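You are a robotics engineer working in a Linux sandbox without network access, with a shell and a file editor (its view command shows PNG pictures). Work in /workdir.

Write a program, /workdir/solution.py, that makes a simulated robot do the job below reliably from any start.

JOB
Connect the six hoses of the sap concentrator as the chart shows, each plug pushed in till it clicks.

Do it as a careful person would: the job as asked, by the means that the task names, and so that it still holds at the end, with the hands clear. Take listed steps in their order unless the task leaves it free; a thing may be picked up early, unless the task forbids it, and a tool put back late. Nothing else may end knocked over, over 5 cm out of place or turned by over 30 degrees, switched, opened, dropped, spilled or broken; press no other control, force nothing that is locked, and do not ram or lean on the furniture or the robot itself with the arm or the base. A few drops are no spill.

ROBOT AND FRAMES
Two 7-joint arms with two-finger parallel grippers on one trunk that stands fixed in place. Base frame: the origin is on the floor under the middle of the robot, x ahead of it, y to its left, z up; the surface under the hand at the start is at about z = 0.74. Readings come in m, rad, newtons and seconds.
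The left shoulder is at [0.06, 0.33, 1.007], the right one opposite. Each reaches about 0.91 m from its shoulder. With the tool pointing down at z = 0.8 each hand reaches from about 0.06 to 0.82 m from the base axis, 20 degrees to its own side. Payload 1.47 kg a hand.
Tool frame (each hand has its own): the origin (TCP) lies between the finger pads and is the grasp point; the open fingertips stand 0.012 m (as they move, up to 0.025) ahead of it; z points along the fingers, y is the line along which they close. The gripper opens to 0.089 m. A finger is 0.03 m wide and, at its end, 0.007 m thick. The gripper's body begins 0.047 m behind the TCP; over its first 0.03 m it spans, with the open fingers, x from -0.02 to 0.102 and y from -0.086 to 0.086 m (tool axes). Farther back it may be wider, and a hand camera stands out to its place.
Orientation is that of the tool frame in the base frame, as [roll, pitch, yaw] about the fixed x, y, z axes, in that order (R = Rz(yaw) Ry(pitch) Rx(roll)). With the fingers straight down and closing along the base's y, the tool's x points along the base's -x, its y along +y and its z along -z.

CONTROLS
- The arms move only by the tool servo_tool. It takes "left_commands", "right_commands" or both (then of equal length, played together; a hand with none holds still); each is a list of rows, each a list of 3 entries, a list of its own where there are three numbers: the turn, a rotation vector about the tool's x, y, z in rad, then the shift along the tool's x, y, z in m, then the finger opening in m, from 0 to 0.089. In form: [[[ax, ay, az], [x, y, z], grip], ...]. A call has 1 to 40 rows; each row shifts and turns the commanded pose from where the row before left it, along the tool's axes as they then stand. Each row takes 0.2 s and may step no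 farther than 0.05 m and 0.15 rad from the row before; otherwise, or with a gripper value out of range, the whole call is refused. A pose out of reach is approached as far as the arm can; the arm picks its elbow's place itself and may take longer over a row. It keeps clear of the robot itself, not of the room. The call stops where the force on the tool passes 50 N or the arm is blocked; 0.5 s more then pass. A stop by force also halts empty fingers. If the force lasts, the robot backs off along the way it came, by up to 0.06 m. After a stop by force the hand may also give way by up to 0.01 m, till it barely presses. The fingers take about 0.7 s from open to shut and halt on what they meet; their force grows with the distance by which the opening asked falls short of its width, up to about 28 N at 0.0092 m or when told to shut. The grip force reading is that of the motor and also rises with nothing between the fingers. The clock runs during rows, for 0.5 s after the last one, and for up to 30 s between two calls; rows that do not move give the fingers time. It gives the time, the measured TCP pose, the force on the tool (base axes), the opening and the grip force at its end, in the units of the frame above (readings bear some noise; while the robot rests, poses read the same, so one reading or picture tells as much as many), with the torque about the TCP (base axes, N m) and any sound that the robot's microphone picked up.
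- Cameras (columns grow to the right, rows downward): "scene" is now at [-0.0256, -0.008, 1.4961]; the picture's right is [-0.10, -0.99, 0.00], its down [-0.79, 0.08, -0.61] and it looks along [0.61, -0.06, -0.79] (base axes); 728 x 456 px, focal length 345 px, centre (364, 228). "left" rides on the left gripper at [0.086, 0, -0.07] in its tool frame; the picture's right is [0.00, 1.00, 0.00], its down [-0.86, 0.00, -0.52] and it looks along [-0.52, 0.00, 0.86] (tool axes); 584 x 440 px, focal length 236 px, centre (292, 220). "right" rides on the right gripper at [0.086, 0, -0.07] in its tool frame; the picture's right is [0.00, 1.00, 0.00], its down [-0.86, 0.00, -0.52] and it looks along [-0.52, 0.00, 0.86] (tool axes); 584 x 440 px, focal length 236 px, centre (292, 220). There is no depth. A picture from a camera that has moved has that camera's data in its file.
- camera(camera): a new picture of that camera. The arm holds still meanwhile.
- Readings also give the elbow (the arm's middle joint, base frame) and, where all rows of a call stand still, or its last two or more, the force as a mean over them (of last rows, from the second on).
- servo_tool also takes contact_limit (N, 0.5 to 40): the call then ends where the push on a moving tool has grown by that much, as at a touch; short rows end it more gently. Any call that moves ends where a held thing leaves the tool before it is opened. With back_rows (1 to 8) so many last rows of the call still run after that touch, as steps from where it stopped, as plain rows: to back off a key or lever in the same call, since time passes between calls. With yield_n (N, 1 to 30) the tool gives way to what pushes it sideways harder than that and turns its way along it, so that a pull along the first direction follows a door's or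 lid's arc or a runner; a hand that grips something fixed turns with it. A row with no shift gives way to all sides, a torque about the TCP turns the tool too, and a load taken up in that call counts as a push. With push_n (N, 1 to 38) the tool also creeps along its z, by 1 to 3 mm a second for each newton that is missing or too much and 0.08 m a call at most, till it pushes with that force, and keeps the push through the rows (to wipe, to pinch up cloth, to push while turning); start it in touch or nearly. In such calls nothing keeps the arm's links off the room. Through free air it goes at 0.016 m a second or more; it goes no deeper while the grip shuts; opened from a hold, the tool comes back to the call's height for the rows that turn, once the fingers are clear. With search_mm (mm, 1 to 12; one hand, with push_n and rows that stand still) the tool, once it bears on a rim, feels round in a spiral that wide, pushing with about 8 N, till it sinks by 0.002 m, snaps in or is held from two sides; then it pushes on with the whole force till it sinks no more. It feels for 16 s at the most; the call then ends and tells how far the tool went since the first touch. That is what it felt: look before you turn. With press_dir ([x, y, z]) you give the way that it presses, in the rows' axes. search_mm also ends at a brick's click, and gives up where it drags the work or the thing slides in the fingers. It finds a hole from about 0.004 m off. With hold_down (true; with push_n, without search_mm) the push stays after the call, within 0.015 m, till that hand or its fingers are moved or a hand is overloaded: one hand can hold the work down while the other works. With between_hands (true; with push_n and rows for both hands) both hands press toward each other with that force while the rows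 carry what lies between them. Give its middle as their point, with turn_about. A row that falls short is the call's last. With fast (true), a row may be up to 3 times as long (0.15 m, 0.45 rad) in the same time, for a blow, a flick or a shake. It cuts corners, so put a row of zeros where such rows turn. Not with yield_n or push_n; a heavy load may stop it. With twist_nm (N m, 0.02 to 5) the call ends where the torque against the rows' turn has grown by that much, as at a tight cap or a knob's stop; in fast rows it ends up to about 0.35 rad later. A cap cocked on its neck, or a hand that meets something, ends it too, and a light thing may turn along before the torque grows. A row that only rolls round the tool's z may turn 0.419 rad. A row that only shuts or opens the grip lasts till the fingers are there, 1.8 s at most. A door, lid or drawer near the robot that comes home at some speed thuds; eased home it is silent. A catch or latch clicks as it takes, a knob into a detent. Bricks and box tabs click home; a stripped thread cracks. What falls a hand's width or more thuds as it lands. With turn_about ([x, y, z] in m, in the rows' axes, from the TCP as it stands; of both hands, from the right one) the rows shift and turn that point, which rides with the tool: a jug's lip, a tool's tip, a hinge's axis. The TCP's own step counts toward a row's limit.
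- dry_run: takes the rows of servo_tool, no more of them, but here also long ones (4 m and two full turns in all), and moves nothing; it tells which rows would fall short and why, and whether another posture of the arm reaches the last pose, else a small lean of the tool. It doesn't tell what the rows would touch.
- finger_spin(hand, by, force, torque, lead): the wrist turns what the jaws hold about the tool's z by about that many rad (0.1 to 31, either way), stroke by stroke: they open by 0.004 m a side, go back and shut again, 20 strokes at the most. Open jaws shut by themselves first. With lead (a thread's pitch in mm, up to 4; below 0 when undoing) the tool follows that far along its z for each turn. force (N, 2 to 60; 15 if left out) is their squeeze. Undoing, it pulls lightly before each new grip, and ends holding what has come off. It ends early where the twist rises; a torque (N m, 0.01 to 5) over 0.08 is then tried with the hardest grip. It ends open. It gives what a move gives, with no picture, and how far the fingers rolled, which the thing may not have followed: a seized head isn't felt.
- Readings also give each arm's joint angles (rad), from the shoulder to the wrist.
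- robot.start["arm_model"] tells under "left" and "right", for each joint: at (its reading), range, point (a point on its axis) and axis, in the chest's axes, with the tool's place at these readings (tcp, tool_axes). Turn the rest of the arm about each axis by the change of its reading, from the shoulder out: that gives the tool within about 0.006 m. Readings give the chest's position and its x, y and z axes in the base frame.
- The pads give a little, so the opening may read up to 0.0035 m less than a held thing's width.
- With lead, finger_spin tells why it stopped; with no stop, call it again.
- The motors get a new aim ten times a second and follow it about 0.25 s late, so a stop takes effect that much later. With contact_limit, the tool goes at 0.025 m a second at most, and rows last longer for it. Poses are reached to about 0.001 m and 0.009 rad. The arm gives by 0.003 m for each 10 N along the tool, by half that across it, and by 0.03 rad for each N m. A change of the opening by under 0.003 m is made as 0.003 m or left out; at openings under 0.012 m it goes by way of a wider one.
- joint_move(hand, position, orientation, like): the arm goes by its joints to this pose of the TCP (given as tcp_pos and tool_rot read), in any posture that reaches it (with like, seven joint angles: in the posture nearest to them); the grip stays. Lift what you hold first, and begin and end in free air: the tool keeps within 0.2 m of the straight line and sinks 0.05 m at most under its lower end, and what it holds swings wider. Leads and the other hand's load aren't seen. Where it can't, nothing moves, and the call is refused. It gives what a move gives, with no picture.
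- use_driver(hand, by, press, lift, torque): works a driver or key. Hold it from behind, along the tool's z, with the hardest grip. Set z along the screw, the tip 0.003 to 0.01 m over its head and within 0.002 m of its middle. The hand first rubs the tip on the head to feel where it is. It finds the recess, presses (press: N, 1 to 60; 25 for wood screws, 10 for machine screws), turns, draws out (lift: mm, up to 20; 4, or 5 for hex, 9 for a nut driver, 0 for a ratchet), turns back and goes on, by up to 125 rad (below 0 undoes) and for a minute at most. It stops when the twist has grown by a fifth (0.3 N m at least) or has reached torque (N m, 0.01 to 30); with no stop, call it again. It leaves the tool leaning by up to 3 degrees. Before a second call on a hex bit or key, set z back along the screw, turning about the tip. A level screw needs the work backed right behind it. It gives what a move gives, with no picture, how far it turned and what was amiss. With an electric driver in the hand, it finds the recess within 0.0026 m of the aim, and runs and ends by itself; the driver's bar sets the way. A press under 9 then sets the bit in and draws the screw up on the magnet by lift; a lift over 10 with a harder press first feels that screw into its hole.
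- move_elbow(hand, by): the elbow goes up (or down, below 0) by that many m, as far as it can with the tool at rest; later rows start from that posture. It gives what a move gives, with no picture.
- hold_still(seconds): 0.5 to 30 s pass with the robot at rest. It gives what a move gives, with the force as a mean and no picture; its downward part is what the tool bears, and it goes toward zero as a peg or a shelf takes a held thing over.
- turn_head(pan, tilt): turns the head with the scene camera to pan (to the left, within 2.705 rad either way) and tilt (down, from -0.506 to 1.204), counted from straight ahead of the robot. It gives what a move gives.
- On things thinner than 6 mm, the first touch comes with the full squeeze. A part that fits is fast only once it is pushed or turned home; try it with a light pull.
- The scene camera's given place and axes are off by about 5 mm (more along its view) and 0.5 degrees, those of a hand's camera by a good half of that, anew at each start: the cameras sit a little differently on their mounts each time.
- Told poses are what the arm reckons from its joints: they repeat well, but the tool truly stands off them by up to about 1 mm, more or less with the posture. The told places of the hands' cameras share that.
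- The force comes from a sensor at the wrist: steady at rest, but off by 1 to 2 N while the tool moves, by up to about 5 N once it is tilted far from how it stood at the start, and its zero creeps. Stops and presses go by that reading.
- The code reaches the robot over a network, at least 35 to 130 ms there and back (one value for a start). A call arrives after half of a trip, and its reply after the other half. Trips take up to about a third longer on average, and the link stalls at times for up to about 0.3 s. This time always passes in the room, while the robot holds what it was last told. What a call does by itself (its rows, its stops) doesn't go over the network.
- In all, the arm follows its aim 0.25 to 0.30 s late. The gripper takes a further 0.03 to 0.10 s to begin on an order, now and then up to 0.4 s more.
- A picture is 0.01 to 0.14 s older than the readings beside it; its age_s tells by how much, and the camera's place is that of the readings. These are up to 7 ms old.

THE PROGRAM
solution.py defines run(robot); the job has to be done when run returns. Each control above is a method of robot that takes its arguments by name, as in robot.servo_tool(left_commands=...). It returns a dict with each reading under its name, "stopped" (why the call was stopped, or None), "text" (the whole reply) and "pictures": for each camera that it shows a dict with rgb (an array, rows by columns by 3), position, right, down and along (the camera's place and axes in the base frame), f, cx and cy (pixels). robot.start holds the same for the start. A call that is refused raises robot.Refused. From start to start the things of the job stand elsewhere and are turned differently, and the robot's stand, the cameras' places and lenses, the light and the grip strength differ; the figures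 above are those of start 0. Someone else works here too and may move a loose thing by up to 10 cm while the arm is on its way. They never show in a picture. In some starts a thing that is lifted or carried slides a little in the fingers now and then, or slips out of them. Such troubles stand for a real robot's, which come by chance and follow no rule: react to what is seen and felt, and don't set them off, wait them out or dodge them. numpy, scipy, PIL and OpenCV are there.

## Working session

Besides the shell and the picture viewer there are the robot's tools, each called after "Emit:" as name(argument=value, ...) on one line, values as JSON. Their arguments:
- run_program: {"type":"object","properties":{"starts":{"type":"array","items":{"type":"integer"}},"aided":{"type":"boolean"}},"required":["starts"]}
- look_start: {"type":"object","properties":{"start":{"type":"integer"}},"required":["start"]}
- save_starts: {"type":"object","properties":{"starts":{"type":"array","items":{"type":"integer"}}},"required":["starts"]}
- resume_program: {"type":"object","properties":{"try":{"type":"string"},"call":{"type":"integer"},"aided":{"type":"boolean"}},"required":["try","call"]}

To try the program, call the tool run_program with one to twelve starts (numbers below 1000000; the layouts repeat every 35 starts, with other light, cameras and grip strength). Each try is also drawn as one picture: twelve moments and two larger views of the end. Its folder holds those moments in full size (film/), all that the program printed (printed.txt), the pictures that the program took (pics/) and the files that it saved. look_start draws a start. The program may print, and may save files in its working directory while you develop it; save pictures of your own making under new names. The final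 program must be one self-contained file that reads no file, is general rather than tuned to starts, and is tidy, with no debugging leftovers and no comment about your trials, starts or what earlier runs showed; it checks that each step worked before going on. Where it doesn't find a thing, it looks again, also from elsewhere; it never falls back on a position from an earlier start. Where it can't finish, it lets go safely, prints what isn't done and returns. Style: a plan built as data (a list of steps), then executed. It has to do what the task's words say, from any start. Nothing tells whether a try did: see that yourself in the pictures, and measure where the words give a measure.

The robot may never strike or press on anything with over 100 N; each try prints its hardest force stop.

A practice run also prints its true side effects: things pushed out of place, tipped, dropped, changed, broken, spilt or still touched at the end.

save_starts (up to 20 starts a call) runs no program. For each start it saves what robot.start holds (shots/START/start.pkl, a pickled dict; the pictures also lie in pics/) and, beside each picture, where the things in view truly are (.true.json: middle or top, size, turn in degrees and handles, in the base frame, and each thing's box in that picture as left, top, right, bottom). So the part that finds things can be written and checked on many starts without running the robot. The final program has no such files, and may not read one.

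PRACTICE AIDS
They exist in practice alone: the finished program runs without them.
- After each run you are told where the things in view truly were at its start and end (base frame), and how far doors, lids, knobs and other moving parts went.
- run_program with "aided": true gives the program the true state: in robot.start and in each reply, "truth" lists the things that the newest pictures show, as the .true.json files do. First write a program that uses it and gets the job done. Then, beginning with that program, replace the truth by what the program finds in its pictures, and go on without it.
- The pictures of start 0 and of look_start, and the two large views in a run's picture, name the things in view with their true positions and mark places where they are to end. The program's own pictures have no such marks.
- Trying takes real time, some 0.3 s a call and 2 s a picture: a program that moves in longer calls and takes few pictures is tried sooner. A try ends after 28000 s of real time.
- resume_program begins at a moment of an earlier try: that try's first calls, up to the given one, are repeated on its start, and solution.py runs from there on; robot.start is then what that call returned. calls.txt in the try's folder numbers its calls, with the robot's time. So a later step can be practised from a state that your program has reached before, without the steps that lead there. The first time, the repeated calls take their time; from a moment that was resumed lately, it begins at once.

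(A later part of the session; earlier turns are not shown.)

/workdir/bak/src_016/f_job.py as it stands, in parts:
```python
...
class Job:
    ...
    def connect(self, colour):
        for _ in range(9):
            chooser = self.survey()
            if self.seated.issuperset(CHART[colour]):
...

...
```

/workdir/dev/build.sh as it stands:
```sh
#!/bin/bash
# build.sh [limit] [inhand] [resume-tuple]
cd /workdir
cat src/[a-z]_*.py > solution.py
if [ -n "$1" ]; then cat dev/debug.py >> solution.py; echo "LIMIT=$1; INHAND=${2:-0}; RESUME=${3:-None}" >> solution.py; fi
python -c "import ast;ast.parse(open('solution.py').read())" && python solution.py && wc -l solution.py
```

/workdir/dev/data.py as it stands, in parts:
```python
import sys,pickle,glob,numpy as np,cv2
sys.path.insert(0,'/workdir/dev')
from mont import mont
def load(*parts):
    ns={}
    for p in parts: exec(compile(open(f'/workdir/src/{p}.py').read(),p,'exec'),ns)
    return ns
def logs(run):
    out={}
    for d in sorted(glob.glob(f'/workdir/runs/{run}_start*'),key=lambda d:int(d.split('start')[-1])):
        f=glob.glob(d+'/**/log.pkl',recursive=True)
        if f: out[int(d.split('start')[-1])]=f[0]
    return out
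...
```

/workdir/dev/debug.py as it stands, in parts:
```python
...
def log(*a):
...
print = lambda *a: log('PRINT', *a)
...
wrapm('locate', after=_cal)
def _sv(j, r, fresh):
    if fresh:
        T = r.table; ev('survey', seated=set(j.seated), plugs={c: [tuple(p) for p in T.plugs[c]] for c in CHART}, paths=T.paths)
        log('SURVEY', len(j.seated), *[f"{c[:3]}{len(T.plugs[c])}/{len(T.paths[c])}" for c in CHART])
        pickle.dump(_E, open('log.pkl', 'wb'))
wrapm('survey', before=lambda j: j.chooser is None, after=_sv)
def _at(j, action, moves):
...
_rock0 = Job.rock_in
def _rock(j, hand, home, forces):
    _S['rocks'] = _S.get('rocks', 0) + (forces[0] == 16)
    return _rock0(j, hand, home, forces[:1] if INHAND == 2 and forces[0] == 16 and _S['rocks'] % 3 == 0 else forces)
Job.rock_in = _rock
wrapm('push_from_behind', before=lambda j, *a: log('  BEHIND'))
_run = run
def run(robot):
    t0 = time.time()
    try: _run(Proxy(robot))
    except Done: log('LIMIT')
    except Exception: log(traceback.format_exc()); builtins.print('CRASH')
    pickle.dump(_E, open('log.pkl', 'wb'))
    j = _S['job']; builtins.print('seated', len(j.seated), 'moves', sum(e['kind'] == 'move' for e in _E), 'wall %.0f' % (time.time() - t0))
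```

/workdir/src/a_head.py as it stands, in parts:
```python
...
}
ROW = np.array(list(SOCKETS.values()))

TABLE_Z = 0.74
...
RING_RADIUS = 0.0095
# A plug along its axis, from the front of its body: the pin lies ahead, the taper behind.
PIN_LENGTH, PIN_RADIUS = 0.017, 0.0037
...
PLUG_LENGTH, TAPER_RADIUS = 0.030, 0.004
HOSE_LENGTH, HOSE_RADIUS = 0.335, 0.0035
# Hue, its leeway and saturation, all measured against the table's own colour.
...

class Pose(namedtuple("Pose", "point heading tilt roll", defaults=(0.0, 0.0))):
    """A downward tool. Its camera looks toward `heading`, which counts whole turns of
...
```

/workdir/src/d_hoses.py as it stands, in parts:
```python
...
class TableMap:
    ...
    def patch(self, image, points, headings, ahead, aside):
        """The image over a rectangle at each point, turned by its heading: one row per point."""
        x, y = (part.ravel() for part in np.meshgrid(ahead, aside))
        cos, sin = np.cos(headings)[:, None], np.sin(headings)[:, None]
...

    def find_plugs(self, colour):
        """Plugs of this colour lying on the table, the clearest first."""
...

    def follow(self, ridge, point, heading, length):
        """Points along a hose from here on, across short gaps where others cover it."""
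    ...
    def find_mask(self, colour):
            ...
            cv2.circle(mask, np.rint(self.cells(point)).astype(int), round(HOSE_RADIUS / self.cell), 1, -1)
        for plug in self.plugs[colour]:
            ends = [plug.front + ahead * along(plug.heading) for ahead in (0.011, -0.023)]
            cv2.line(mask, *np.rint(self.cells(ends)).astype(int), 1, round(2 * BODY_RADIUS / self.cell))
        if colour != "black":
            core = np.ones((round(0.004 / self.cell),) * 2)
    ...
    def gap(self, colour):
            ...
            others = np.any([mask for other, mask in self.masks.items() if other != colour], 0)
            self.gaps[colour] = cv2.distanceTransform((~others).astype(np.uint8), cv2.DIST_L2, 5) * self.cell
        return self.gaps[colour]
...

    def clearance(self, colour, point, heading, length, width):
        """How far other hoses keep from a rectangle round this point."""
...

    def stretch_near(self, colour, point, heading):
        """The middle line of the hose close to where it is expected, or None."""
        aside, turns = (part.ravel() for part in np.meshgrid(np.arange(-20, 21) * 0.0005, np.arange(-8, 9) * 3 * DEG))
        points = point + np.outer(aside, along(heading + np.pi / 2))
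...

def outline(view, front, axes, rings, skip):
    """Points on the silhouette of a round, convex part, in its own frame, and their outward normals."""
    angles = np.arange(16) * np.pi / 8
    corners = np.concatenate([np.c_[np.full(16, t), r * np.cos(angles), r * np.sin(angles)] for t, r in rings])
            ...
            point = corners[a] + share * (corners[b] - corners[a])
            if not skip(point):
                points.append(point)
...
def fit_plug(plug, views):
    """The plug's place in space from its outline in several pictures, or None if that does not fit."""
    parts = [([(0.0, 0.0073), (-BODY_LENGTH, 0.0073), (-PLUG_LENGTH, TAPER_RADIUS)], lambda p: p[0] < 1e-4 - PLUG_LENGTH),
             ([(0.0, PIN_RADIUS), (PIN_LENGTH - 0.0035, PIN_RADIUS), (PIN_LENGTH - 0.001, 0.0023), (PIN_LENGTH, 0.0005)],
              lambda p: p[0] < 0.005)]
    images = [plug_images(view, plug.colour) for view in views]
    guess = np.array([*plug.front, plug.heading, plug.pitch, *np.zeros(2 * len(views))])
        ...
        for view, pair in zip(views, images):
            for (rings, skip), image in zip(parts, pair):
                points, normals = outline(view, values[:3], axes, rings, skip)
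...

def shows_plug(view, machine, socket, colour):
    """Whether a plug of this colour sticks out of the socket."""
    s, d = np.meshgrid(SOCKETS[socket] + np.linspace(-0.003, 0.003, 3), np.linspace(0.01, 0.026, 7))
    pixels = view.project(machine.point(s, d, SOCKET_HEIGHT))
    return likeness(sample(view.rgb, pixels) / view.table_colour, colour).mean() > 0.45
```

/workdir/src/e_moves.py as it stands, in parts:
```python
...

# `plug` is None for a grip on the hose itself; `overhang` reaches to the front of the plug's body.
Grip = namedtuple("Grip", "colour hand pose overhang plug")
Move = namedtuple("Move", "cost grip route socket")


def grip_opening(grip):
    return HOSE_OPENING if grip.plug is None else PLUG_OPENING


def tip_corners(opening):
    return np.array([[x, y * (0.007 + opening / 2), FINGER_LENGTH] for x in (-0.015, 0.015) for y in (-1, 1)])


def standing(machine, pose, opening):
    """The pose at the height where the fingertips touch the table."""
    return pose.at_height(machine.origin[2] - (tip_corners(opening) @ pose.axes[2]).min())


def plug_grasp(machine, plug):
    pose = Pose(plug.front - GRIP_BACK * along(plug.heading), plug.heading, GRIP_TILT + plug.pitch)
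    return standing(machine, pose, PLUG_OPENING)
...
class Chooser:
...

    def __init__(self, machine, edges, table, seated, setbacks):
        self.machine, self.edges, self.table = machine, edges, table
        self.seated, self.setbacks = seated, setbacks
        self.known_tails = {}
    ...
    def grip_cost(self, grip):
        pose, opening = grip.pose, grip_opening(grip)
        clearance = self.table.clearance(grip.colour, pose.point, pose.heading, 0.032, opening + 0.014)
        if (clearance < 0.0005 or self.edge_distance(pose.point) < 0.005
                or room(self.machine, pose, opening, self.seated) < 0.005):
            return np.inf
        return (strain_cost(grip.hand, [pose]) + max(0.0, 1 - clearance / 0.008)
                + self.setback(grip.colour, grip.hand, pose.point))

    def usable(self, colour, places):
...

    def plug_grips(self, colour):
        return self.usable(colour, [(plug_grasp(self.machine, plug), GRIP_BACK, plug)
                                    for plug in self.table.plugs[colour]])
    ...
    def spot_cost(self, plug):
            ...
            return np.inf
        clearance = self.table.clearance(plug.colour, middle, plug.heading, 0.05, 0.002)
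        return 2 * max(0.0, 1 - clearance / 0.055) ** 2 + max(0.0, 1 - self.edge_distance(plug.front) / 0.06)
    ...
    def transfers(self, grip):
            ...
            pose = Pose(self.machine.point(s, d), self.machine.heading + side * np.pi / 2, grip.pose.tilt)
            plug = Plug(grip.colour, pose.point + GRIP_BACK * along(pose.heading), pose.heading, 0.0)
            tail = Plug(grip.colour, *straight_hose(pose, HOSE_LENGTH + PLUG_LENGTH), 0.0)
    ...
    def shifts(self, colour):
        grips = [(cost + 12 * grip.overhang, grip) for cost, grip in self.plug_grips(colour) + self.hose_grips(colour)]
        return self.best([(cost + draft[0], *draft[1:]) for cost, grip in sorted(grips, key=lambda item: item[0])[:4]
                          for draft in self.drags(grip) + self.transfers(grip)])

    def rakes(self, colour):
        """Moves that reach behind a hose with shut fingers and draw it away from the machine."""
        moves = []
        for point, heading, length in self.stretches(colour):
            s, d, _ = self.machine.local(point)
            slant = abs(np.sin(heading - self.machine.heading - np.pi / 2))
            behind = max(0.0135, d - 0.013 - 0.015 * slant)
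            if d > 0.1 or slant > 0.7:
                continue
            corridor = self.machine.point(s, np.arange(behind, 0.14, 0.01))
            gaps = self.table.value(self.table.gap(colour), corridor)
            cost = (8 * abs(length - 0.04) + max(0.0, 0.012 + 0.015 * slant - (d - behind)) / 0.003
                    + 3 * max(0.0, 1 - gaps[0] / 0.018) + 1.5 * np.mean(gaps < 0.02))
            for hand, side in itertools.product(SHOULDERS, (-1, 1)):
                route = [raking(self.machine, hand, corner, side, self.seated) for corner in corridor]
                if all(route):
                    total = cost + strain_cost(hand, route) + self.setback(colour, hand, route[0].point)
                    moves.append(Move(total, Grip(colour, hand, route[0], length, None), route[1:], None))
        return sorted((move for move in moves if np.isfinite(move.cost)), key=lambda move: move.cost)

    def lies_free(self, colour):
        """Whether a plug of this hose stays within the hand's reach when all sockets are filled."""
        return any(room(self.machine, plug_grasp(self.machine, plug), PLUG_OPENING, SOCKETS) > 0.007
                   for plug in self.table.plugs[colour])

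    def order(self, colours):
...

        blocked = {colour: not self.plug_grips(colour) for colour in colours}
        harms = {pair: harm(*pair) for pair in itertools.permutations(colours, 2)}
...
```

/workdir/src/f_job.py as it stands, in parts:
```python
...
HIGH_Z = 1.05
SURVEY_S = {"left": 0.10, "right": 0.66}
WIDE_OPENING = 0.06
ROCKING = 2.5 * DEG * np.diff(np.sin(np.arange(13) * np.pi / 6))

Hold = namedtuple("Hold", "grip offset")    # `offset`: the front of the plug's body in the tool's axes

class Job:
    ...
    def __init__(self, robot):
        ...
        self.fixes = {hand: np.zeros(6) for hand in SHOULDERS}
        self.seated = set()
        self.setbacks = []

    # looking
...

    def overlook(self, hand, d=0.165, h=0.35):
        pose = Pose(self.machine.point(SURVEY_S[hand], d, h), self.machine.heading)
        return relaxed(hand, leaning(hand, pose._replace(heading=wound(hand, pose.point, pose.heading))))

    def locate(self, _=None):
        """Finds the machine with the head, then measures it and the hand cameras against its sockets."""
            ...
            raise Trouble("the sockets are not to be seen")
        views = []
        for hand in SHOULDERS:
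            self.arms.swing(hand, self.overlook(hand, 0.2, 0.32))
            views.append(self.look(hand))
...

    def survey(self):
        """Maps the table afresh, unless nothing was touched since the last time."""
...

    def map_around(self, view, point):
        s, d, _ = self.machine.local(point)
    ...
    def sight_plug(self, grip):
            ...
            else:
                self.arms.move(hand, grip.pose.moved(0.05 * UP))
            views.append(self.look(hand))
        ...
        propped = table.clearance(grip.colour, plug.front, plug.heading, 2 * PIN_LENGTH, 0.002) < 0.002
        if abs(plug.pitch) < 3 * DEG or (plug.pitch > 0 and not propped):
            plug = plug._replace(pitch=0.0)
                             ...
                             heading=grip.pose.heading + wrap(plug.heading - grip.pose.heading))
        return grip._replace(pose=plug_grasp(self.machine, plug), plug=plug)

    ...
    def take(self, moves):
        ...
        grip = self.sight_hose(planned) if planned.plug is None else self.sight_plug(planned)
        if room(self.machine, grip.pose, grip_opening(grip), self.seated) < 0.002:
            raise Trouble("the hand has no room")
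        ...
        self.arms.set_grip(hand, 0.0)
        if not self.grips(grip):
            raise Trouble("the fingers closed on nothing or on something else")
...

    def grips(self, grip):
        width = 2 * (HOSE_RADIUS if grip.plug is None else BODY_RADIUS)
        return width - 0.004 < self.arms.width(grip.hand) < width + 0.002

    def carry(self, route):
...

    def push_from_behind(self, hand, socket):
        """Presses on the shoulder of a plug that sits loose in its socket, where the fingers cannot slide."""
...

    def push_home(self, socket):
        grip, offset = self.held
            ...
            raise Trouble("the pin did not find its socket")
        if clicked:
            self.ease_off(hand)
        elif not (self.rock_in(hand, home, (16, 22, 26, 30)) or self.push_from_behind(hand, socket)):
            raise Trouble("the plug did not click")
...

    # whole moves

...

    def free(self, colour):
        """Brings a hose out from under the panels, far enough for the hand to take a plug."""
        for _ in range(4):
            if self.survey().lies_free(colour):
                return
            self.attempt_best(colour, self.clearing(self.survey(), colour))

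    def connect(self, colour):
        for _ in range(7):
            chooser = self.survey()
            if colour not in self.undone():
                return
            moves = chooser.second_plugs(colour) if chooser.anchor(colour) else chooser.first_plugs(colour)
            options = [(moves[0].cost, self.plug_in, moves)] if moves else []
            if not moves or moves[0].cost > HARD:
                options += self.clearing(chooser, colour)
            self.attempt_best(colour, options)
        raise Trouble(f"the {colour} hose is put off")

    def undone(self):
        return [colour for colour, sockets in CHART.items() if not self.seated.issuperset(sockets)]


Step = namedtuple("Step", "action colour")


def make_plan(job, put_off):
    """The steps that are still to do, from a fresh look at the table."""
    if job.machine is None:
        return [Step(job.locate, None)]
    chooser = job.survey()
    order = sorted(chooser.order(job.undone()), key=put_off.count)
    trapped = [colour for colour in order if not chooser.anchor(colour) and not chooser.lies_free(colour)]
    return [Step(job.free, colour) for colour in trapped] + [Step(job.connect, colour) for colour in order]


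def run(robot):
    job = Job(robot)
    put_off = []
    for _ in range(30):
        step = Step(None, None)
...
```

View /workdir/tmp/m0.png

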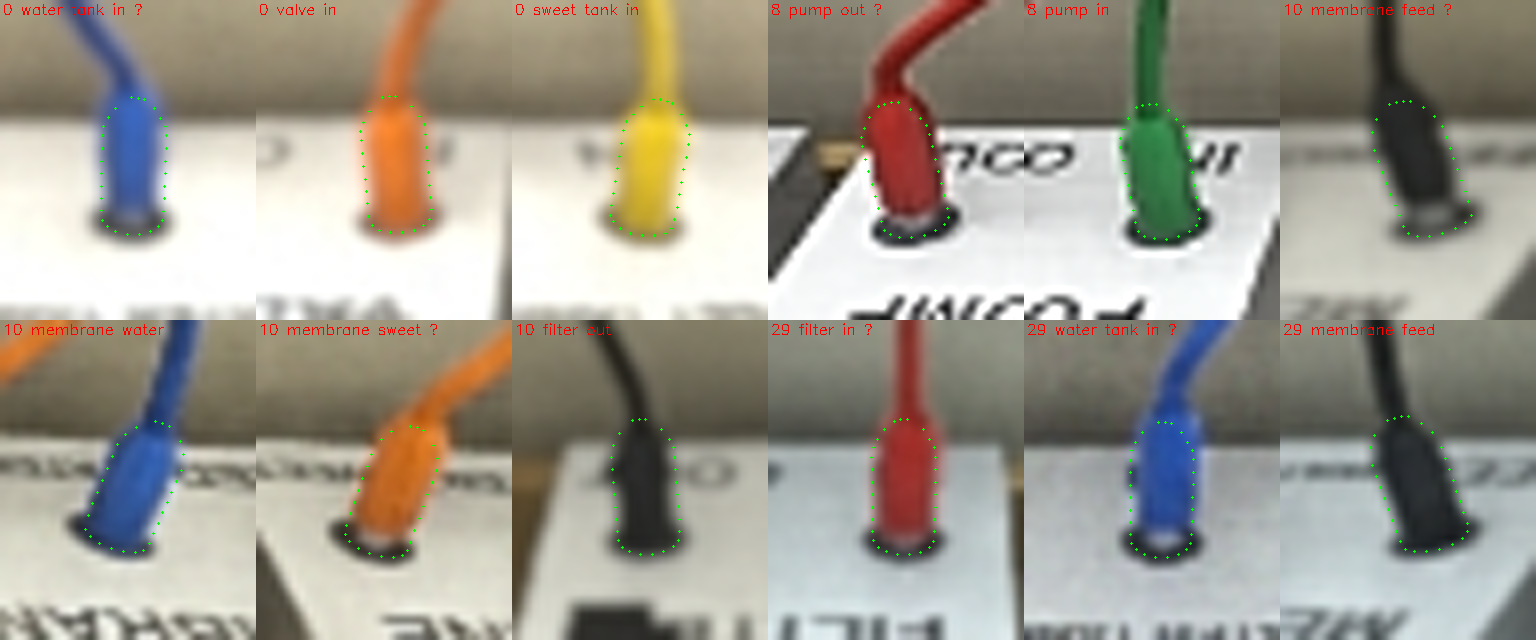

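```bash
cd /workdir && cat > tmp/q6.py <<'E'
import sys; sys.path.insert(0,'dev')
from show import *
np.set_printoptions(precision=2,suppress=True,linewidth=200)
def reach(view,M,socket,colour):
    d=np.arange(0.016,-0.008,-0.00025)
    s,dd=np.meshgrid(SOCKETS[socket]+np.linspace(-0.0015,0.0015,3),d)
    prof=sample(view.rgb,view.project(M.point(s,dd,SOCKET_HEIGHT))).mean(1)/view.table_colour
    return d,prof
R=[]
for st in (0,5,8,9,10,14,15,17,26,29):
    t=Try('024',str(st)); M=t.M
    for i in t.surveys():
        V=[t.upto(t.E[i]['n'],h) for h in SHOULDERS]; E=t.edges
        s,d=np.meshgrid(np.arange(E[0]+.01,E[1]-.01,.005),np.arange(0.01,0.3,.005))
        for v in V:
            px=v.project(M.point(s,d,.005)); v.table_colour=np.median(sample(v.rgb,px)[unhidden(v,px)],0)+1
        for c,ss in CHART.items():
            for so in ss:
                v=min(V,key=lambda v:np.linalg.norm(v.position-M.socket(so)))
                s_,d_=np.meshgrid(SOCKETS[so] + np.linspace(-0.003, 0.003, 3), np.linspace(0.01, 0.026, 7))
                sh=[likeness(sample(w.rgb,w.project(M.point(s_,d_,SOCKET_HEIGHT)))/w.table_colour,c).mean() for w in V]
                R.append(dict(st=st,n=t.E[i]['n'],c=c,so=so,seated=so in t.E[i]['seated'],sh=sh,near=V.index(v),prof=reach(v,M,so,c)[1]))
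pickle.dump(R,open('tmp/gap.pkl','wb'))
E
python tmp/q6.py; cat > tmp/q7.py <<'E'
import sys; sys.path.insert(0,'dev')
from show import *
np.set_printoptions(precision=2,suppress=True,linewidth=200)
R=pickle.load(open('tmp/gap.pkl','rb')); d=np.arange(0.016,-0.008,-0.00025)
for c in CHART:
    a=[r['sh'][r['near']] for r in R if r['c']==c and r['seated']]; b=[max(r['sh']) for r in R if r['c']==c and not r['seated']]
    print(c,'seated shows',np.percentile(a,[0,5,50]),'not seated',np.histogram(b,np.linspace(0,1,11))[0])
def feat(r):
    p=r['prof']; body=p[:20].mean(0); k=body.argmin() if r['c']!='black' else 1
    # rise of the body's weakest channel
    return (p[:,k]-body[k])
for c in CHART:
    for seated in (True,False):
        F=np.array([feat(r) for r in R if r['c']==c and r['seated']==seated and r['sh'][r['near']]>.45])
        if len(F): print(c,seated,len(F),'d=5..-2', (F.max(0) if seated else F.min(0))[44:73:4], np.median(F,0)[44:73:4])
E
python tmp/q7.py
```

```text
green seated shows [0.93 0.95 0.99] not seated [108   0   0   0   0   0   0   0   0   0]
red seated shows [0.9  0.94 0.99] not seated [262   0   0   0   0   0   0   0   0  40]
black seated shows [0.76 0.83 0.99] not seated [190   0   1   0   0   0   0   0   0  23]
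blue seated shows [1. 1. 1.] not seated [255   0   0   0   0   0   0   0   0  42]
orange seated shows [0.93 0.96 1.  ] not seated [248   0   0   0   0   0   0   0   0  17]
yellow seated shows [0.91 0.96 1.  ] not seated [176   0   0   0   0   0   0   0   0   0]
green True 344 d=5..-2 [0.02 0.02 0.03 0.04 0.05 0.06 0.08 0.16] [-0.02 -0.02 -0.02 -0.02 -0.02 -0.01  0.    0.02]
red True 150 d=5..-2 [0.01 0.02 0.02 0.03 0.05 0.07 0.11 0.19] [-0.01 -0.02 -0.02 -0.02 -0.02 -0.01  0.01  0.04]
red False 40 d=5..-2 [-0.06 -0.08 -0.08  0.05  0.17  0.21  0.19  0.11] [-0.03 -0.03  0.05  0.16  0.29  0.39  0.38  0.22]
black True 238 d=5..-2 [0.08 0.06 0.05 0.04 0.04 0.04 0.09 0.2 ] [-0.01 -0.01 -0.01 -0.02 -0.02 -0.02 -0.03  0.01]
black False 23 d=5..-2 [0.04 0.11 0.19 0.28 0.35 0.32 0.27 0.3 ] [0.12 0.23 0.33 0.39 0.4  0.37 0.34 0.35]
blue True 155 d=5..-2 [0.02 0.02 0.02 0.02 0.03 0.07 0.14 0.26] [-0.02 -0.02 -0.02 -0.02 -0.02 -0.02 -0.01 -0.  ]
blue False 42 d=5..-2 [0.01 0.03 0.05 0.09 0.11 0.14 0.15 0.13] [0.05 0.1  0.16 0.25 0.34 0.35 0.31 0.22]
orange True 187 d=5..-2 [0.04 0.02 0.03 0.04 0.09 0.14 0.19 0.29] [-0.01 -0.01 -0.01  0.    0.02  0.05  0.09  0.13]
orange False 17 d=5..-2 [0.02 0.05 0.09 0.18 0.27 0.29 0.31 0.23] [0.09 0.15 0.26 0.34 0.42 0.44 0.38 0.29]
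yellow True 276 d=5..-2 [0.06 0.05 0.07 0.1  0.16 0.25 0.3  0.31] [-0.01 -0.01 -0.01  0.01  0.04  0.08  0.16  0.2 ]
```

```bash
cd /workdir && cat > tmp/q7.py <<'E'
import sys; sys.path.insert(0,'dev')
from show import *
np.set_printoptions(precision=2,suppress=True,linewidth=200)
R=pickle.load(open('tmp/gap.pkl','rb')); d=np.arange(0.016,-0.008,-0.00025)
def feat(r):
    return likeness(r['prof'],r['c'])[48:69:4]
for c in CHART:
    for seated in (True,False):
        F=np.array([feat(r) for r in R if r['c']==c and r['seated']==seated and r['sh'][r['near']]>.45])
        if len(F): print(c,seated,len(F),'d=4..-1', (F.min(0) if seated else F.max(0)), np.median(F,0))
E
python tmp/q7.py
```

```text
green True 344 d=4..-1 [0.84 0.82 0.78 0.71 0.58 0.43] [1.   1.   1.   0.94 0.86 0.75]
red True 150 d=4..-1 [0.84 0.83 0.79 0.71 0.59 0.38] [1.   1.   1.   0.96 0.86 0.7 ]
red False 40 d=4..-1 [0.94 0.71 0.44 0.22 0.   0.  ] [0.72 0.49 0.08 0.   0.   0.  ]
black True 238 d=4..-1 [0.72 0.74 0.75 0.76 0.72 0.65] [1. 1. 1. 1. 1. 1.]
black False 23 d=4..-1 [0.74 0.38 0.   0.   0.   0.07] [0.18 0.   0.   0.   0.   0.  ]
blue True 155 d=4..-1 [1.   1.   0.97 0.9  0.76 0.57] [1.   1.   1.   1.   1.   0.98]
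blue False 42 d=4..-1 [1.   0.81 0.7  0.58 0.45 0.34] [0.77 0.58 0.39 0.27 0.15 0.08]
orange True 187 d=4..-1 [1.   0.99 0.91 0.83 0.66 0.33] [1.   1.   1.   1.   0.95 0.8 ]
orange False 17 d=4..-1 [1.   0.92 0.61 0.28 0.01 0.  ] [0.65 0.34 0.01 0.   0.   0.  ]
yellow True 276 d=4..-1 [0.99 0.93 0.87 0.75 0.63 0.46] [1.   1.   1.   1.   0.91 0.72]
```

```bash
cd /workdir && mkdir -p bak/src_024 && cp src/*.py bak/src_024/ && cat > tmp/ed1.py <<'E'
import re
def sub(path, old, new, count=1):
    s=open(path).read(); assert s.count(old)>=1, (path, old[:60]); assert count!=1 or s.count(old)==1, ('many',old[:60]); open(path,'w').write(s.replace(old,new))
def between(path, a, b, new):
    s=open(path).read(); i=s.index(a); j=s.index(b,i) if b else len(s); open(path,'w').write(s[:i]+new+s[j:])
E
cat > tmp/ed2.py <<'E'
exec(open('tmp/ed1.py').read())
D='src/d_hoses.py'
between(D,'    def find_plugs(self, colour):','    def follow(','''    def best_plug(self, colour, tries):
        """(score, plug) for the best fit that is found from these (x, y, heading)."""
        nudges = np.array(list(itertools.product(range(-2, 3), repeat=3))) * [0.0012, 0.0012, 4 * DEG]
        for scale in (1.0, 0.5, 0.25, 0.0):
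            scores = self.plug_scores(colour, tries * [1, 1, 0], tries[:, 2])
            x, y, heading = tries[scores.argmax()]
            tries = [x, y, heading] + scale * nudges
        front = np.array([x, y, self.machine.origin[2] + BODY_RADIUS]) - 0.001 * along(heading)
        return scores.max(), Plug(colour, front, heading, 0.0)

    def find_plugs(self, colour):
        """Plugs of this colour lying on the table, the clearest first."""
        thick = cv2.GaussianBlur(self.likeness[colour], (0, 0), 0.006 / self.cell)
        size = int(0.02 / self.cell) | 1
        rows, columns = np.nonzero((thick == cv2.dilate(thick, np.ones((size, size)))) & (thick > 0.45))
        turns, ahead = grid(np.arange(36) * 10 * DEG, np.arange(3, 12) * 0.002)
        found = []
        for index in np.argsort(-thick[rows, columns])[:10]:
            x, y, _ = self.places([columns[index], rows[index]])
            found.append(self.best_plug(colour, np.c_[x + ahead * np.cos(turns), y + ahead * np.sin(turns), turns]))
        plugs = []
        for score, plug in sorted(found, key=lambda item: -item[0]):
            if score > 0.95 and all(np.linalg.norm(plug.front - other.front) > 0.014 for other in plugs):
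                plugs.append(plug)
        return plugs[:2]

    def plug_near(self, plug):
        """The plug close to where it is expected, or None."""
        nudges = np.transpose(grid(*[np.arange(-4, 5) * 0.003] * 2, np.arange(-2, 3) * 10 * DEG))
        score, seen = self.best_plug(plug.colour, [*plug.front[:2], plug.heading] + nudges)
        return seen if score > 0.7 else None

''')
sub(D,"x, y = (part.ravel() for part in np.meshgrid(ahead, aside))","x, y = grid(ahead, aside)")
sub(D,"aside, turns = (part.ravel() for part in np.meshgrid(np.arange(-20, 21) * 0.0005, np.arange(-8, 9) * 3 * DEG))","aside, turns = grid(np.arange(-20, 21) * 0.0005, np.arange(-8, 9) * 3 * DEG)")
sub(D,'''        for plug in self.plugs[colour]:
            ends = [plug.front + ahead * along(plug.heading) for ahead in (0.011, -0.023)]
            cv2.line(mask, *np.rint(self.cells(ends)).astype(int), 1, round(2 * BODY_RADIUS / self.cell))
''','''        for plug, shape in itertools.product(self.plugs[colour], (BODY_SHAPE, PIN_SHAPE)):
            corners = np.concatenate([shape, shape[::-1] * [1, -1]]) @ plug_axes(plug.heading, 0.0).T[:2]
            cv2.fillConvexPoly(mask, np.rint(self.cells(plug.front + corners)).astype(np.int32), 1)
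''')
sub(D,'''    parts = [([(0.0, 0.0073), (-BODY_LENGTH, 0.0073), (-PLUG_LENGTH, TAPER_RADIUS)], lambda p: p[0] < 1e-4 - PLUG_LENGTH),
             ([(0.0, PIN_RADIUS), (PIN_LENGTH - 0.0035, PIN_RADIUS), (PIN_LENGTH - 0.001, 0.0023), (PIN_LENGTH, 0.0005)],
              lambda p: p[0] < 0.005)]
''','''    parts = [(BODY_SHAPE, 1e-4 - PLUG_LENGTH), (PIN_SHAPE, 0.005)]
''')
sub(D,"def outline(view, front, axes, rings, skip):","def outline(view, front, axes, rings, hidden):")
sub(D,'''    """Points on the silhouette of a round, convex part, in its own frame, and their outward normals."""''','''    """Points on the silhouette of a round, convex part, in its own frame, and their outward normals.
    What lies farther back than `hidden` is left out."""''')
sub(D,"            if not skip(point):","            if point[0] >= hidden:")
sub(D,"for (rings, skip), image in","for (rings, hidden), image in")
sub(D,"axes, rings, skip)","axes, rings, hidden)")
between(D,'\n\n\ndef shows_plug',None,'''

def shows_plug(view, machine, socket, near, far):
    """Whether the colour that belongs to a socket shows from `near` to `far` in front of it."""
    s, d = np.meshgrid(SOCKETS[socket] + np.linspace(-0.0015, 0.0015, 3), np.linspace(near, far, 7))
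    pixels = view.project(machine.point(s, d, SOCKET_HEIGHT))
    return likeness(sample(view.rgb, pixels) / view.table_colour, COLOURS[socket]).mean() > 0.45
''')
sub(D,'''            self.gaps[colour] = cv2.distanceTransform((~others).astype(np.uint8), cv2.DIST_L2, 5) * self.cell''','''            self.gaps[colour] = cv2.distanceTransform((~others).astype(np.uint8), cv2.DIST_L2, 5) * self.cell''')
between(D,'    def clearance(self','    def stretch_near','''    def clearances(self, colour, point, heading, length, width):
        """How far other hoses keep from the places in a rectangle round this point."""
        return self.patch(self.gap(colour), point, [heading], np.linspace(-length, length, 9) / 2,
                          np.linspace(-width, width, 9) / 2)

''')
A='src/a_head.py'
sub(A,"ROW = np.array(list(SOCKETS.values()))\n","COLOURS = {socket: colour for colour, sockets in CHART.items() for socket in sockets}\nROW = np.array(list(SOCKETS.values()))\n")
between(A,"# A plug along its axis","HOSE_LENGTH, HOSE","""PIN_LENGTH, BODY_LENGTH, PLUG_LENGTH, BODY_RADIUS = 0.017, 0.024, 0.030, 0.007
# A plug's radius along its axis, from the front of its body: the pin lies ahead, a taper behind.
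PIN_SHAPE = np.array([(0.0, 0.0037), (0.0135, 0.0037), (0.016, 0.0023), (PIN_LENGTH, 0.0005)])
BODY_SHAPE = np.array([(0.0, 0.0073), (-BODY_LENGTH, 0.0073), (-PLUG_LENGTH, 0.004)])
""")
sub(A,'''class Pose(''','''def grid(*ranges):
    """Every combination of the values, as one flat array for each range."""
    return [part.ravel() for part in np.meshgrid(*ranges)]


class Pose(''')
E
python tmp/ed2.py && cat > tmp/q8.py <<'E'
import sys; sys.path.insert(0,'dev')
from show import *
np.set_printoptions(precision=2,suppress=True,linewidth=200)
from multiprocessing import Pool
def job(st):
    out=[]
    t=Try('024',str(st)); M=t.M
    for k,e in enumerate(t.E):
        if e['kind']=='move' and e['action']=='plug_in':
            r=e['route'][0]; plug=Plug(e['colour'],r[:3]+GRIP_BACK*along(r[3]),r[3],0.)
            ns=sorted(n for n in t.file if n>e['n'])[:2]; s,d,_=M.local(plug.front)
            for j,n in enumerate(ns):
                T=TableMap(M,t.edges,[t.at(n)],(s-.07,s+.07,d-.07,d+.07),0.0006)
                nud = np.transpose(grid(*[np.arange(-4, 5) * 0.003] * 2, np.arange(-2, 3) * 10 * DEG))
                res=[T.best_plug(plug.colour,[*(plug.front+o*along(r[3]))[:2],plug.heading]+nud) for o in (0,-0.025,-0.04,0.03)]
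                out.append((st,n,j,e['colour'],[x[0] for x in res],(res[0][1].front-plug.front)@plug_axes(r[3],0)*1000,wrap(res[0][1].heading-r[3])/DEG))
    return out
R=sum(Pool(3).map(job,(0,5,8,9,10,14,15,17,26,29)),[])
for j in (0,1):
  for c in CHART:
    S=np.array([r[4] for r in R if r[2]==j and r[3]==c]); print(j,c,len(S),'true',np.sort(S[:,0])[:4],np.median(S[:,0]).round(2),'false max',S[:,1:].max(0))
for r in R:
    if np.abs(r[5][:2]).max()>7 or abs(r[6])>14: print(r[:4],round(r[4][0],2),r[5][:2],round(r[6]))
E
time python tmp/q8.py; nproc
```

```text
0 green 20 true [1.47 1.52 1.52 1.54] 1.67 false max [1.13 0.6  1.63]
0 red 29 true [1.31 1.41 1.44 1.45] 1.59 false max [1.14 0.58 1.34]
0 black 23 true [1.37 1.44 1.48 1.48] 1.65 false max [1.07 0.71 1.51]
0 blue 32 true [1.34 1.41 1.42 1.46] 1.7 false max [1.09 0.64 1.44]
0 orange 26 true [0.97 1.17 1.26 1.34] 1.62 false max [1.21 0.63 1.52]
0 yellow 18 true [1.06 1.09 1.34 1.46] 1.66 false max [1.17 0.51 1.22]
1 green 20 true [1.27 1.4  1.42 1.49] 1.59 false max [0.78 0.56 1.49]
1 red 29 true [1.13 1.16 1.36 1.37] 1.54 false max [0.8  0.63 1.35]
1 black 23 true [0.98 0.99 1.   1.03] 1.35 false max [0.96 0.7  1.58]
1 blue 32 true [1.2  1.44 1.44 1.45] 1.63 false max [0.85 0.62 1.65]
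1 orange 26 true [0.94 0.96 1.11 1.18] 1.57 false max [1.03 0.61 1.69]
1 yellow 18 true [1.   1.01 1.08 1.11] 1.45 false max [1.04 0.54 1.35]
(0, 64, 1, 'yellow') 1.0 [ 8.27 -1.91] -4
(0, 122, 1, 'orange') 1.53 [ 7.3  -1.32] 0
(5, 436, 1, 'orange') 0.94 [7.23 2.23] 1
(8, 325, 1, 'yellow') 1.01 [ 8.54 -1.2 ] -4
(9, 162, 1, 'yellow') 1.28 [ 7.08 -0.2 ] 2
(9, 223, 1, 'orange') 0.96 [7.2 1.6] 0
(9, 306, 1, 'black') 1.44 [ 8.29 -0.58] -2
(9, 374, 1, 'green') 1.56 [8.92 0.64] 1
(10, 382, 1, 'orange') 1.69 [ 7.29 -0.22] 0
(10, 469, 1, 'orange') 1.7 [ 7.36 -0.84] -1
(10, 495, 1, 'orange') 1.65 [ 7.28 -0.5 ] -1
(10, 520, 1, 'orange') 1.69 [ 7.06 -0.26] -1
(15, 151, 1, 'yellow') 1.41 [8.13 0.35] 0
(15, 210, 1, 'orange') 1.39 [7.41 0.45] 0
(15, 242, 1, 'green') 1.56 [ 7.66 -0.89] -1
(15, 393, 1, 'blue') 1.48 [ 7.07 -0.29] -1
(26, 123, 1, 'green') 1.5 [ 7.82 -0.26] -1
(26, 340, 1, 'blue') 1.44 [7.05 0.08] 0
(26, 411, 1, 'orange') 1.11 [7.69 0.9 ] 0
2
real	0m18.397s
user	0m34.583s
sys	0m0.486s
```

```bash
cd /workdir && cat > tmp/ed3.py <<'E'
exec(open('tmp/ed1.py').read())
D='src/d_hoses.py'
sub(D,"np.arange(-4, 5) * 0.003] * 2","np.arange(-7, 8) * 0.003] * 2")
sub(D,"return seen if score > 0.7 else None","return seen if score > 0.8 and np.linalg.norm((seen.front - plug.front)[:2]) < 0.018 else None")
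M='src/e_moves.py'
sub(M,'''def plug_grasp(machine, plug):
    pose = Pose(plug.front - GRIP_BACK * along''','''def plug_grasp(machine, plug, overhang=GRIP_BACK):
    pose = Pose(plug.front - overhang * along''')
sub(M,'''        clearance = self.table.clearance(grip.colour, pose.point, pose.heading, 0.032, opening + 0.014)
        if (clearance < 0.0005 or self.edge_distance(pose.point) < 0.005
                or room(self.machine, pose, opening, self.seated) < 0.005):
            return np.inf
        return (strain_cost(grip.hand, [pose]) + max(0.0, 1 - clearance / 0.008)
                + self.setback(grip.colour, grip.hand, pose.point))
''','''        if self.edge_distance(pose.point) < 0.005 or room(self.machine, pose, opening, self.filled) < 0.005:
            return np.inf
        tips = pose.point + FINGER_LENGTH * pose.axes[:, 2]
        gaps = self.table.clearances(grip.colour, tips, pose.heading, 0.032, opening + 0.014)
        covered = np.mean(gaps < 0.0005)
        crowding = 2 * HARD + 30 * covered if covered else max(0.0, 1 - gaps.min() / 0.008)
        return strain_cost(grip.hand, [pose]) + crowding + self.setback(grip.colour, grip.hand, pose.point)
''')
sub(M,'''    def plug_grips(self, colour):
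        return self.usable(colour, [(plug_grasp(self.machine, plug), GRIP_BACK, plug)''','''    def plug_grips(self, colour, overhang=GRIP_BACK):
        return self.usable(colour, [(plug_grasp(self.machine, plug, overhang), overhang, plug)''')
sub(M,"clearance = self.table.clearance(plug.colour, middle, plug.heading, 0.05, 0.002)","clearance = self.table.clearances(plug.colour, middle, plug.heading, 0.05, 0.002).min()")
sub(M,"plug = Plug(grip.colour, pose.point + GRIP_BACK * along(pose.heading), pose.heading, 0.0)","plug = Plug(grip.colour, pose.point + grip.overhang * along(pose.heading), pose.heading, 0.0)")
sub(M,'''        grips = [(cost + 12 * grip.overhang, grip) for cost, grip in self.plug_grips(colour) + self.hose_grips(colour)]
''','''        grips = [(cost + 12 * abs(grip.overhang - GRIP_BACK), grip)
                 for cost, grip in self.plug_grips(colour) + self.plug_grips(colour, 0.0) + self.hose_grips(colour)]
''')
sub(M,"def __init__(self, machine, edges, table, seated, setbacks):","def __init__(self, machine, edges, table, filled, setbacks):")
sub(M,"self.seated, self.setbacks = seated, setbacks","self.filled, self.setbacks = filled, setbacks")
sub(M,"self.seated","self.filled",9)
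between(M,"    def rakes(self","    def lies_free",'''    def rakes(self, colour):
        """Moves that reach behind a hose with shut fingers and draw it away from the machine."""
        moves = []
        for (point, heading, length), far in itertools.product(self.stretches(colour), (0.115, 0.14, 0.17)):
            s, d, _ = self.machine.local(point)
            slant = abs(np.sin(heading - self.machine.heading - np.pi / 2))
            behind = max(0.0135, d - 0.013 - 0.015 * slant)
            if d > far - 0.04 or slant > 0.7:
                continue
            corridor = self.machine.point(s, np.linspace(behind, far, 10))
            gaps = self.table.value(self.table.gap(colour), corridor)
            plug = Plug(colour, point + (length + PLUG_LENGTH) * along(heading) + (d - far - 0.01) * self.machine.inward,
                        heading, 0.0)
            cost = (8 * abs(length - 0.04) + max(0.0, 0.012 + 0.015 * slant - (d - behind)) / 0.003
                    + 3 * max(0.0, 1 - gaps[0] / 0.018) + 1.5 * np.mean(gaps < 0.02)
                    + 0.5 * min(2.0, self.spot_cost(plug)) + far)
            for hand, side in itertools.product(SHOULDERS, (-1, 1)):
                route = [raking(self.machine, hand, corner, side, self.filled) for corner in corridor]
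                if all(route):
                    total = cost + strain_cost(hand, route) + self.setback(colour, hand, route[0].point)
                    moves.append(Move(total, Grip(colour, hand, route[0], length, None), route[1:], None))
        return sorted((move for move in moves if np.isfinite(move.cost)), key=lambda move: move.cost)

''')
sub(M,'''        blocked = {colour: not self.plug_grips(colour) for colour in colours}''','''        blocked = {colour: all(cost > HARD for cost, _ in self.plug_grips(colour)) for colour in colours}''')
J='src/f_job.py'
sub(J,'''SURVEY_S = {"left": 0.10, "right": 0.66}
''','''SURVEY_S = {"left": 0.10, "right": 0.66}
OTHER_VIEWS = ((0.06, 0.03), (-0.06, -0.02), (0.0, 0.05))
''')
sub(J,'''        self.seated = set()
        self.setbacks = []
''','''        self.seated, self.tugged = set(), set()
        self.setbacks = []
''')
sub(J,'''    def overlook(self, hand, d=0.165, h=0.35):
        pose = Pose(self.machine.point(SURVEY_S[hand], d, h), self.machine.heading)''','''    def overlook(self, hand, aside, back, h=0.35):
        pose = Pose(self.machine.point(SURVEY_S[hand] + aside, 0.165 + back, h), self.machine.heading)''')
sub(J,"self.overlook(hand, 0.2, 0.32)","self.overlook(hand, 0.0, 0.035, 0.32)")
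sub(J,"def locate(self, _=None):","def locate(self):")
between(J,"    def survey(self):","    def map_around",'''    def survey(self, aside=0.0, back=0.0):
        """Maps the table and checks the sockets afresh, unless nothing was touched since the last time."""
        if self.chooser is None or aside or back:
            for hand in sorted(SHOULDERS, key=self.is_parked):
                self.go_high(hand, self.overlook(hand, aside, back))
            views = [self.look(hand) for hand in SHOULDERS]
            left, right, front = self.edges
            table = TableMap(self.machine, self.edges, views, (left, right, -0.12, front), 0.001)
            filled, flush = (sockets_showing(views, self.machine, *span) for span in ((0.01, 0.026), (0.0005, 0.0015)))
            self.seated &= filled & (flush | self.tugged)
            self.chooser = Chooser(self.machine, self.edges, table, filled, self.setbacks)
        return self.chooser

''')
between(D,'\n\ndef shows_plug',None,'''

def sockets_showing(views, machine, near, far):
    """The sockets in front of which, from `near` to `far`, the colour of their own hose shows."""
    found = set()
    for socket, colour in COLOURS.items():
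        view = min(views, key=lambda view: np.linalg.norm(view.position - machine.socket(socket)))
        s, d = np.meshgrid(SOCKETS[socket] + np.linspace(-0.0015, 0.0015, 3), np.linspace(near, far, 7))
        ratio = sample(view.rgb, view.project(machine.point(s, d, SOCKET_HEIGHT))) / view.table_colour
        if likeness(ratio, colour).mean() > 0.45:
            found.add(socket)
    return found
''')
between(J,'''        views = []
        for stand in (aside, None):''','''        if abs(plug.pitch) < 3''','''        self.approach(hand, aside, PLUG_OPENING)
        views = [self.look(hand)]
        plug = self.map_around(views[0], plug.front).plug_near(plug)
        if plug:
            self.arms.move(hand, grip.pose.moved(0.05 * UP + (grip.overhang - GRIP_BACK) * along(plug.heading)))
            views.append(self.look(hand))
            table = self.map_around(views[1], plug.front)
        if not plug or not table.plug_near(plug):
            raise Trouble("the plug is not where it was")
        plug = fit_plug(plug, views) or plug
        propped = table.clearances(grip.colour, plug.front, plug.heading, 2 * PIN_LENGTH, 0.002).min() < 0.002
''')
sub(J,"pose=plug_grasp(self.machine, plug), plug=plug)","pose=plug_grasp(self.machine, plug, grip.overhang), plug=plug)")
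between(J,"    def push_from_behind","    def push_home",'''    def holds_fast(self, hand):
        """Pulls lightly at the plug in the fingers; tells whether it stays in its socket."""
        start = self.arms.pose(hand)
        rest = self.arms.force(hand)
        for _ in range(8):
            self.arms.servo({hand: rows_between([start, start.moved(-0.0007 * self.machine.inward)], 0.0)
                             + self.arms.still(hand, 3)})
            if (self.arms.force(hand) - rest) @ self.machine.inward > TUG:
                self.arms.move(hand, start, smooth=1)
                return True
        return False

    def press_again(self, hand, socket):
        """Takes a fresh, square grip on a plug that sits loose in its socket, and presses it home."""
        heading = self.arms.pose(hand).heading
        home = Pose(self.machine.point(SOCKETS[socket], GRIP_BACK, SOCKET_HEIGHT + 0.018),
                    heading + wrap(self.machine.heading - heading), GRIP_TILT)
        for _ in range(2):
            self.let_go(hand)
            self.arms.move_exactly(hand, home.moved(-0.006 * self.machine.inward), step=0.005, contact_limit=6)
            self.arms.set_grip(hand, 0.0)
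            clicked = self.rock_in(hand, home, (16, 22, 26, 30, 34))
            if not clicked and self.holds_fast(hand):
                self.tugged.add(socket)
            if clicked or socket in self.tugged:
                self.seated.add(socket)
                break
        self.let_go(hand)
        if socket not in self.seated:
            raise Trouble(f"the plug in {socket} did not click")

''')
between(J,'''        if clicked:
            self.ease_off(hand)
        elif''',"    # whole moves",'''        self.tugged.discard(socket)
        if clicked:
            self.ease_off(hand)
        if clicked or self.rock_in(hand, home, (16, 22, 26, 30)):
            self.seated.add(socket)
            self.let_go(hand)
        else:
            self.press_again(hand, socket)

''')
sub(J,"grip_opening(grip), self.seated) < 0.002","grip_opening(grip), self.seated) < 0.002")
between(J,"    def free(self, colour):",None,'''    def free(self, colour):
        """Brings a hose out from under the panels, far enough for the hand to take a plug."""
        for _ in range(4):
            self.attempt_best(colour, self.clearing(self.survey(), colour))
            if self.survey().lies_free(colour):
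                return
        raise Trouble(f"the {colour} hose still lies close to the machine")

    def connect(self, colour):
        """Plugs in both ends of a hose, moving it first where it lies badly."""
        for _ in range(6):
            chooser = self.survey()
            moves = chooser.second_plugs(colour) if chooser.anchor(colour) else chooser.first_plugs(colour)
            options = [(moves[0].cost, self.plug_in, moves)] if moves else []
            if not moves or moves[0].cost > HARD:
                options += self.clearing(chooser, colour)
            self.attempt_best(colour, options)
            if self.survey().filled.issuperset(CHART[colour]):
                return
        raise Trouble(f"the {colour} hose is put off")

    def seat(self, socket):
        """Presses home a plug that was seen to sit loose."""
        ways = [(hand, end) for hand in SHOULDERS for end in windings(hand, gate(self.machine, socket))]
        hand, end = min(ways, key=lambda way: self.survey().socket_cost(*way))
        self.approach(hand, end.moved(0.025 * self.machine.inward), PLUG_OPENING)
        self.press_again(hand, socket)

    def undone(self):
        return [colour for colour, sockets in CHART.items() if not self.seated.issuperset(sockets)]


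Step = namedtuple("Step", "action subjects")


def make_plan(job, failed):
    """The steps that are still to do, as the table lies now; those that have failed come last."""
    if job.machine is None:
        return [Step(job.locate, ())]
    chooser = job.survey()
    order = chooser.order([colour for colour, sockets in CHART.items() if not chooser.filled.issuperset(sockets)])
    plan = [Step(job.seat, (socket,)) for socket in sorted(chooser.filled - job.seated)]
    plan += [Step(job.free, (colour,)) for colour in order if not (chooser.anchor(colour) or chooser.lies_free(colour))]
    plan += [Step(job.connect, (colour,)) for colour in order]
    return sorted(plan, key=failed.count)


def run(robot):
    job = Job(robot)
    failed, look_again = [], False
    for _ in range(MOST_STEPS):
        step = None
        try:
            if look_again and job.machine:
                job.survey(*OTHER_VIEWS[len(failed) % len(OTHER_VIEWS)])
            plan = make_plan(job, failed)
            if not plan or len(failed) == MOST_FAILURES:
                break
            step, look_again = plan[0], False
            step.action(*step.subjects)
        except (Trouble, robot.Refused) as trouble:
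            print(trouble)
            failed.append(step)
            look_again = True
    job.withdraw()
    print("Not connected: " + ", ".join(job.undone()) if job.undone() else "All six hoses are connected.")
''')
sub(J,"WIDE_OPENING = 0.06\n","WIDE_OPENING = 0.06\nTUG = 7.0\nMOST_STEPS, MOST_FAILURES = 40, 12\n")
sub(J,'''    def undone(self):''','''    def withdraw(self):
        """Takes both hands well clear of the machine and the hoses."""
        for hand in SHOULDERS:
            try:
                self.park(hand)
            except (Trouble, self.robot.Refused) as trouble:
                print(trouble)

    def undone(self):''')
G='dev/debug.py'
sub(G,"wrapm('push_from_behind', before=lambda j, *a: log('  BEHIND'))","wrapm('press_again', before=lambda j, *a: log('  AGAIN', *a))\nwrapm('holds_fast', after=lambda j, r, c, *a: log('  TUG', r))")
sub(G,"def _sv(j, r, fresh):","def _sv(j, r, fresh, *a):")
sub(G,"before=lambda j: j.chooser is None","before=lambda j, *a: j.chooser is None or bool(a)")
sub(G,"seated=set(j.seated), plugs","seated=set(j.seated), filled=set(r.filled), plugs")
sub(G,"log('SURVEY', len(j.seated),","log('SURVEY', len(j.seated), *(r.filled - j.seated),")
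between(G,"def _rock(","Job.rock_in = _rock",'''def _rock(j, hand, home, forces):
    first = len(forces) == 4
    _S['rocks'] = _S.get('rocks', 0) + first
    if INHAND == 2 and first:
        k = _S['rocks'] % 6
        if k == 1: return _rock0(j, hand, home, forces[:1])
        if k == 2: _rock0(j, hand, home, forces); return False
        if k == 3: _rock0(j, hand, home, (12,)); return True
        if k == 4: _S['weak'] = 1; return _rock0(j, hand, home, (12,))
    if _S.pop('weak', 0): return _rock0(j, hand, home, (12,))
    return _rock0(j, hand, home, forces)
''')
E
python tmp/ed3.py && dev/build.sh 30 2 && python -m pyflakes solution.py 2>&1 | head
```

```text
1643 solution.py
python3.13: No module named pyflakes
```

```bash
cd /workdir && cat > tmp/ed4.py <<'E'
exec(open('tmp/ed1.py').read())
J='src/f_job.py'
sub(J,"grip.pose.moved(0.05 * UP + (grip.overhang - GRIP_BACK) * along(plug.heading))","grip.pose.moved(0.05 * UP)")
sub(J,"for _ in range(8):\n            self.arms.servo({hand: rows_between([start, start.moved(-0.0007","for _ in range(9):\n            self.arms.servo({hand: rows_between([start, start.moved(-0.0004")
sub(J,"TUG = 7.0","TUG = 6.0")
sub(J,'''            self.arms.set_grip(hand, 0.0)
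            clicked = self.rock_in''','''            self.arms.set_grip(hand, 0.0)
            if not self.grips(hand, BODY_RADIUS):
                break
            clicked = self.rock_in''')
sub(J,'''    def grips(self, grip):
        width = 2 * (HOSE_RADIUS if grip.plug is None else BODY_RADIUS)
        return width - 0.004 < self.arms.width(grip.hand) < width + 0.002
''','''    def grips(self, hand, radius):
        return -0.004 < self.arms.width(hand) - 2 * radius < 0.002
''')
sub(J,"self.grips(grip)","self.grips(grip.hand, grip.radius)",2)
sub(J,"grip_opening(grip)","grip.opening")
M='src/e_moves.py'
sub(M,"grip.pose, grip_opening(grip)","grip.pose, grip.opening")
between(M,"# `plug` is None for","def tip_corners",'''Move = namedtuple("Move", "cost grip route socket")


class Grip(namedtuple("Grip", "colour hand pose overhang plug")):
    """`plug` is None for a grip on the hose itself; `overhang` reaches to the front of the plug's body."""

    @property
    def radius(self):
        return HOSE_RADIUS if self.plug is None else BODY_RADIUS

    @property
    def opening(self):
        return HOSE_OPENING if self.plug is None else PLUG_OPENING


''')
E
python tmp/ed4.py && dev/build.sh 30 2 && cat > tmp/q3.py <<'E'
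import sys,time; sys.path.insert(0,'dev')
from show import *
np.set_printoptions(precision=3,suppress=True)
t=Try('024','14'); M=t.M; ims=[]
for k in (0,1,9,13):
    i=t.surveys()[k]; T,V=t.table(i)
    ch=Chooser(M,t.edges,T,t.E[i]['seated'],[]); print(k,ch.order([c for c in CHART if not ch.filled.issuperset(CHART[c])]))
    for c in ('red','yellow'):
        for f in (ch.first_plugs,ch.shifts,ch.rakes):
            t0=time.time(); m=f(c); print(' ',c,f.__name__,'%.1fs'%(time.time()-t0),*([round(m[0].cost,2),m[0].grip.overhang,M.local(m[0].grip.pose.point),M.local(m[0].route[-1].point)] if m else []))
E
python tmp/q3.py
```

```text
1650 solution.py
0 ('green', 'orange', 'black', 'yellow', 'blue', 'red')
  red first_plugs 0.0s
  red shifts 0.0s
  red rakes 1.3s 0.67 0.03500000000000003 [0.477 0.026 0.025] [0.477 0.165 0.026]
  yellow first_plugs 0.0s 1.61 0.023 [0.494 0.08  0.027] [0.778 0.058 0.105]
  yellow shifts 1.4s 0.36 0.023 [0.494 0.08  0.027] [0.494 0.14  0.042]
  yellow rakes 1.1s 0.12 0.04 [0.54  0.053 0.026] [0.54  0.11  0.026]
1 ('green', 'orange', 'black', 'yellow', 'blue', 'red')
  red first_plugs 0.0s
  red shifts 0.0s
  red rakes 0.7s 0.55 0.03500000000000003 [0.472 0.033 0.026] [0.472 0.11  0.026]
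  yellow first_plugs 0.0s 1.62 0.023 [0.494 0.138 0.027] [0.778 0.058 0.105]
  yellow shifts 1.3s 0.34 0.023 [0.494 0.138 0.027] [0.454 0.17  0.042]
  yellow rakes 0.7s 0.63 0.04 [0.539 0.103 0.026] [0.539 0.165 0.026]
9 ('red', 'blue', 'yellow')
  red first_plugs 0.1s 1.16 0.023 [0.433 0.142 0.027] [0.285 0.058 0.105]
  red shifts 1.4s 0.35 0.023 [0.433 0.142 0.027] [0.393 0.17  0.042]
  red rakes 0.3s 1.48 0.07500000000000001 [0.735 0.059 0.026] [0.735 0.11  0.026]
  yellow first_plugs 0.0s 14.85 0.023 [0.494 0.148 0.027] [0.778 0.058 0.105]
  yellow shifts 1.3s 9.84 0.0 [0.472 0.157 0.027] [0.392 0.23  0.042]
  yellow rakes 1.0s 2.01 0.135 [0.678 0.042 0.026] [0.678 0.165 0.026]
13 ('red', 'yellow')
  red first_plugs 0.1s 1.86 0.023 [0.429 0.142 0.027] [0.285 0.058 0.105]
  red shifts 1.4s 0.65 0.0 [0.406 0.147 0.027] [0.326 0.2   0.042]
  red rakes 0.0s
  yellow first_plugs 0.1s 2.31 0.023 [0.825 0.134 0.027] [0.778 0.058 0.105]
  yellow shifts 1.4s 0.62 0.0 [0.848 0.133 0.027] [0.888 0.11  0.042]
  yellow rakes 0.0s
```

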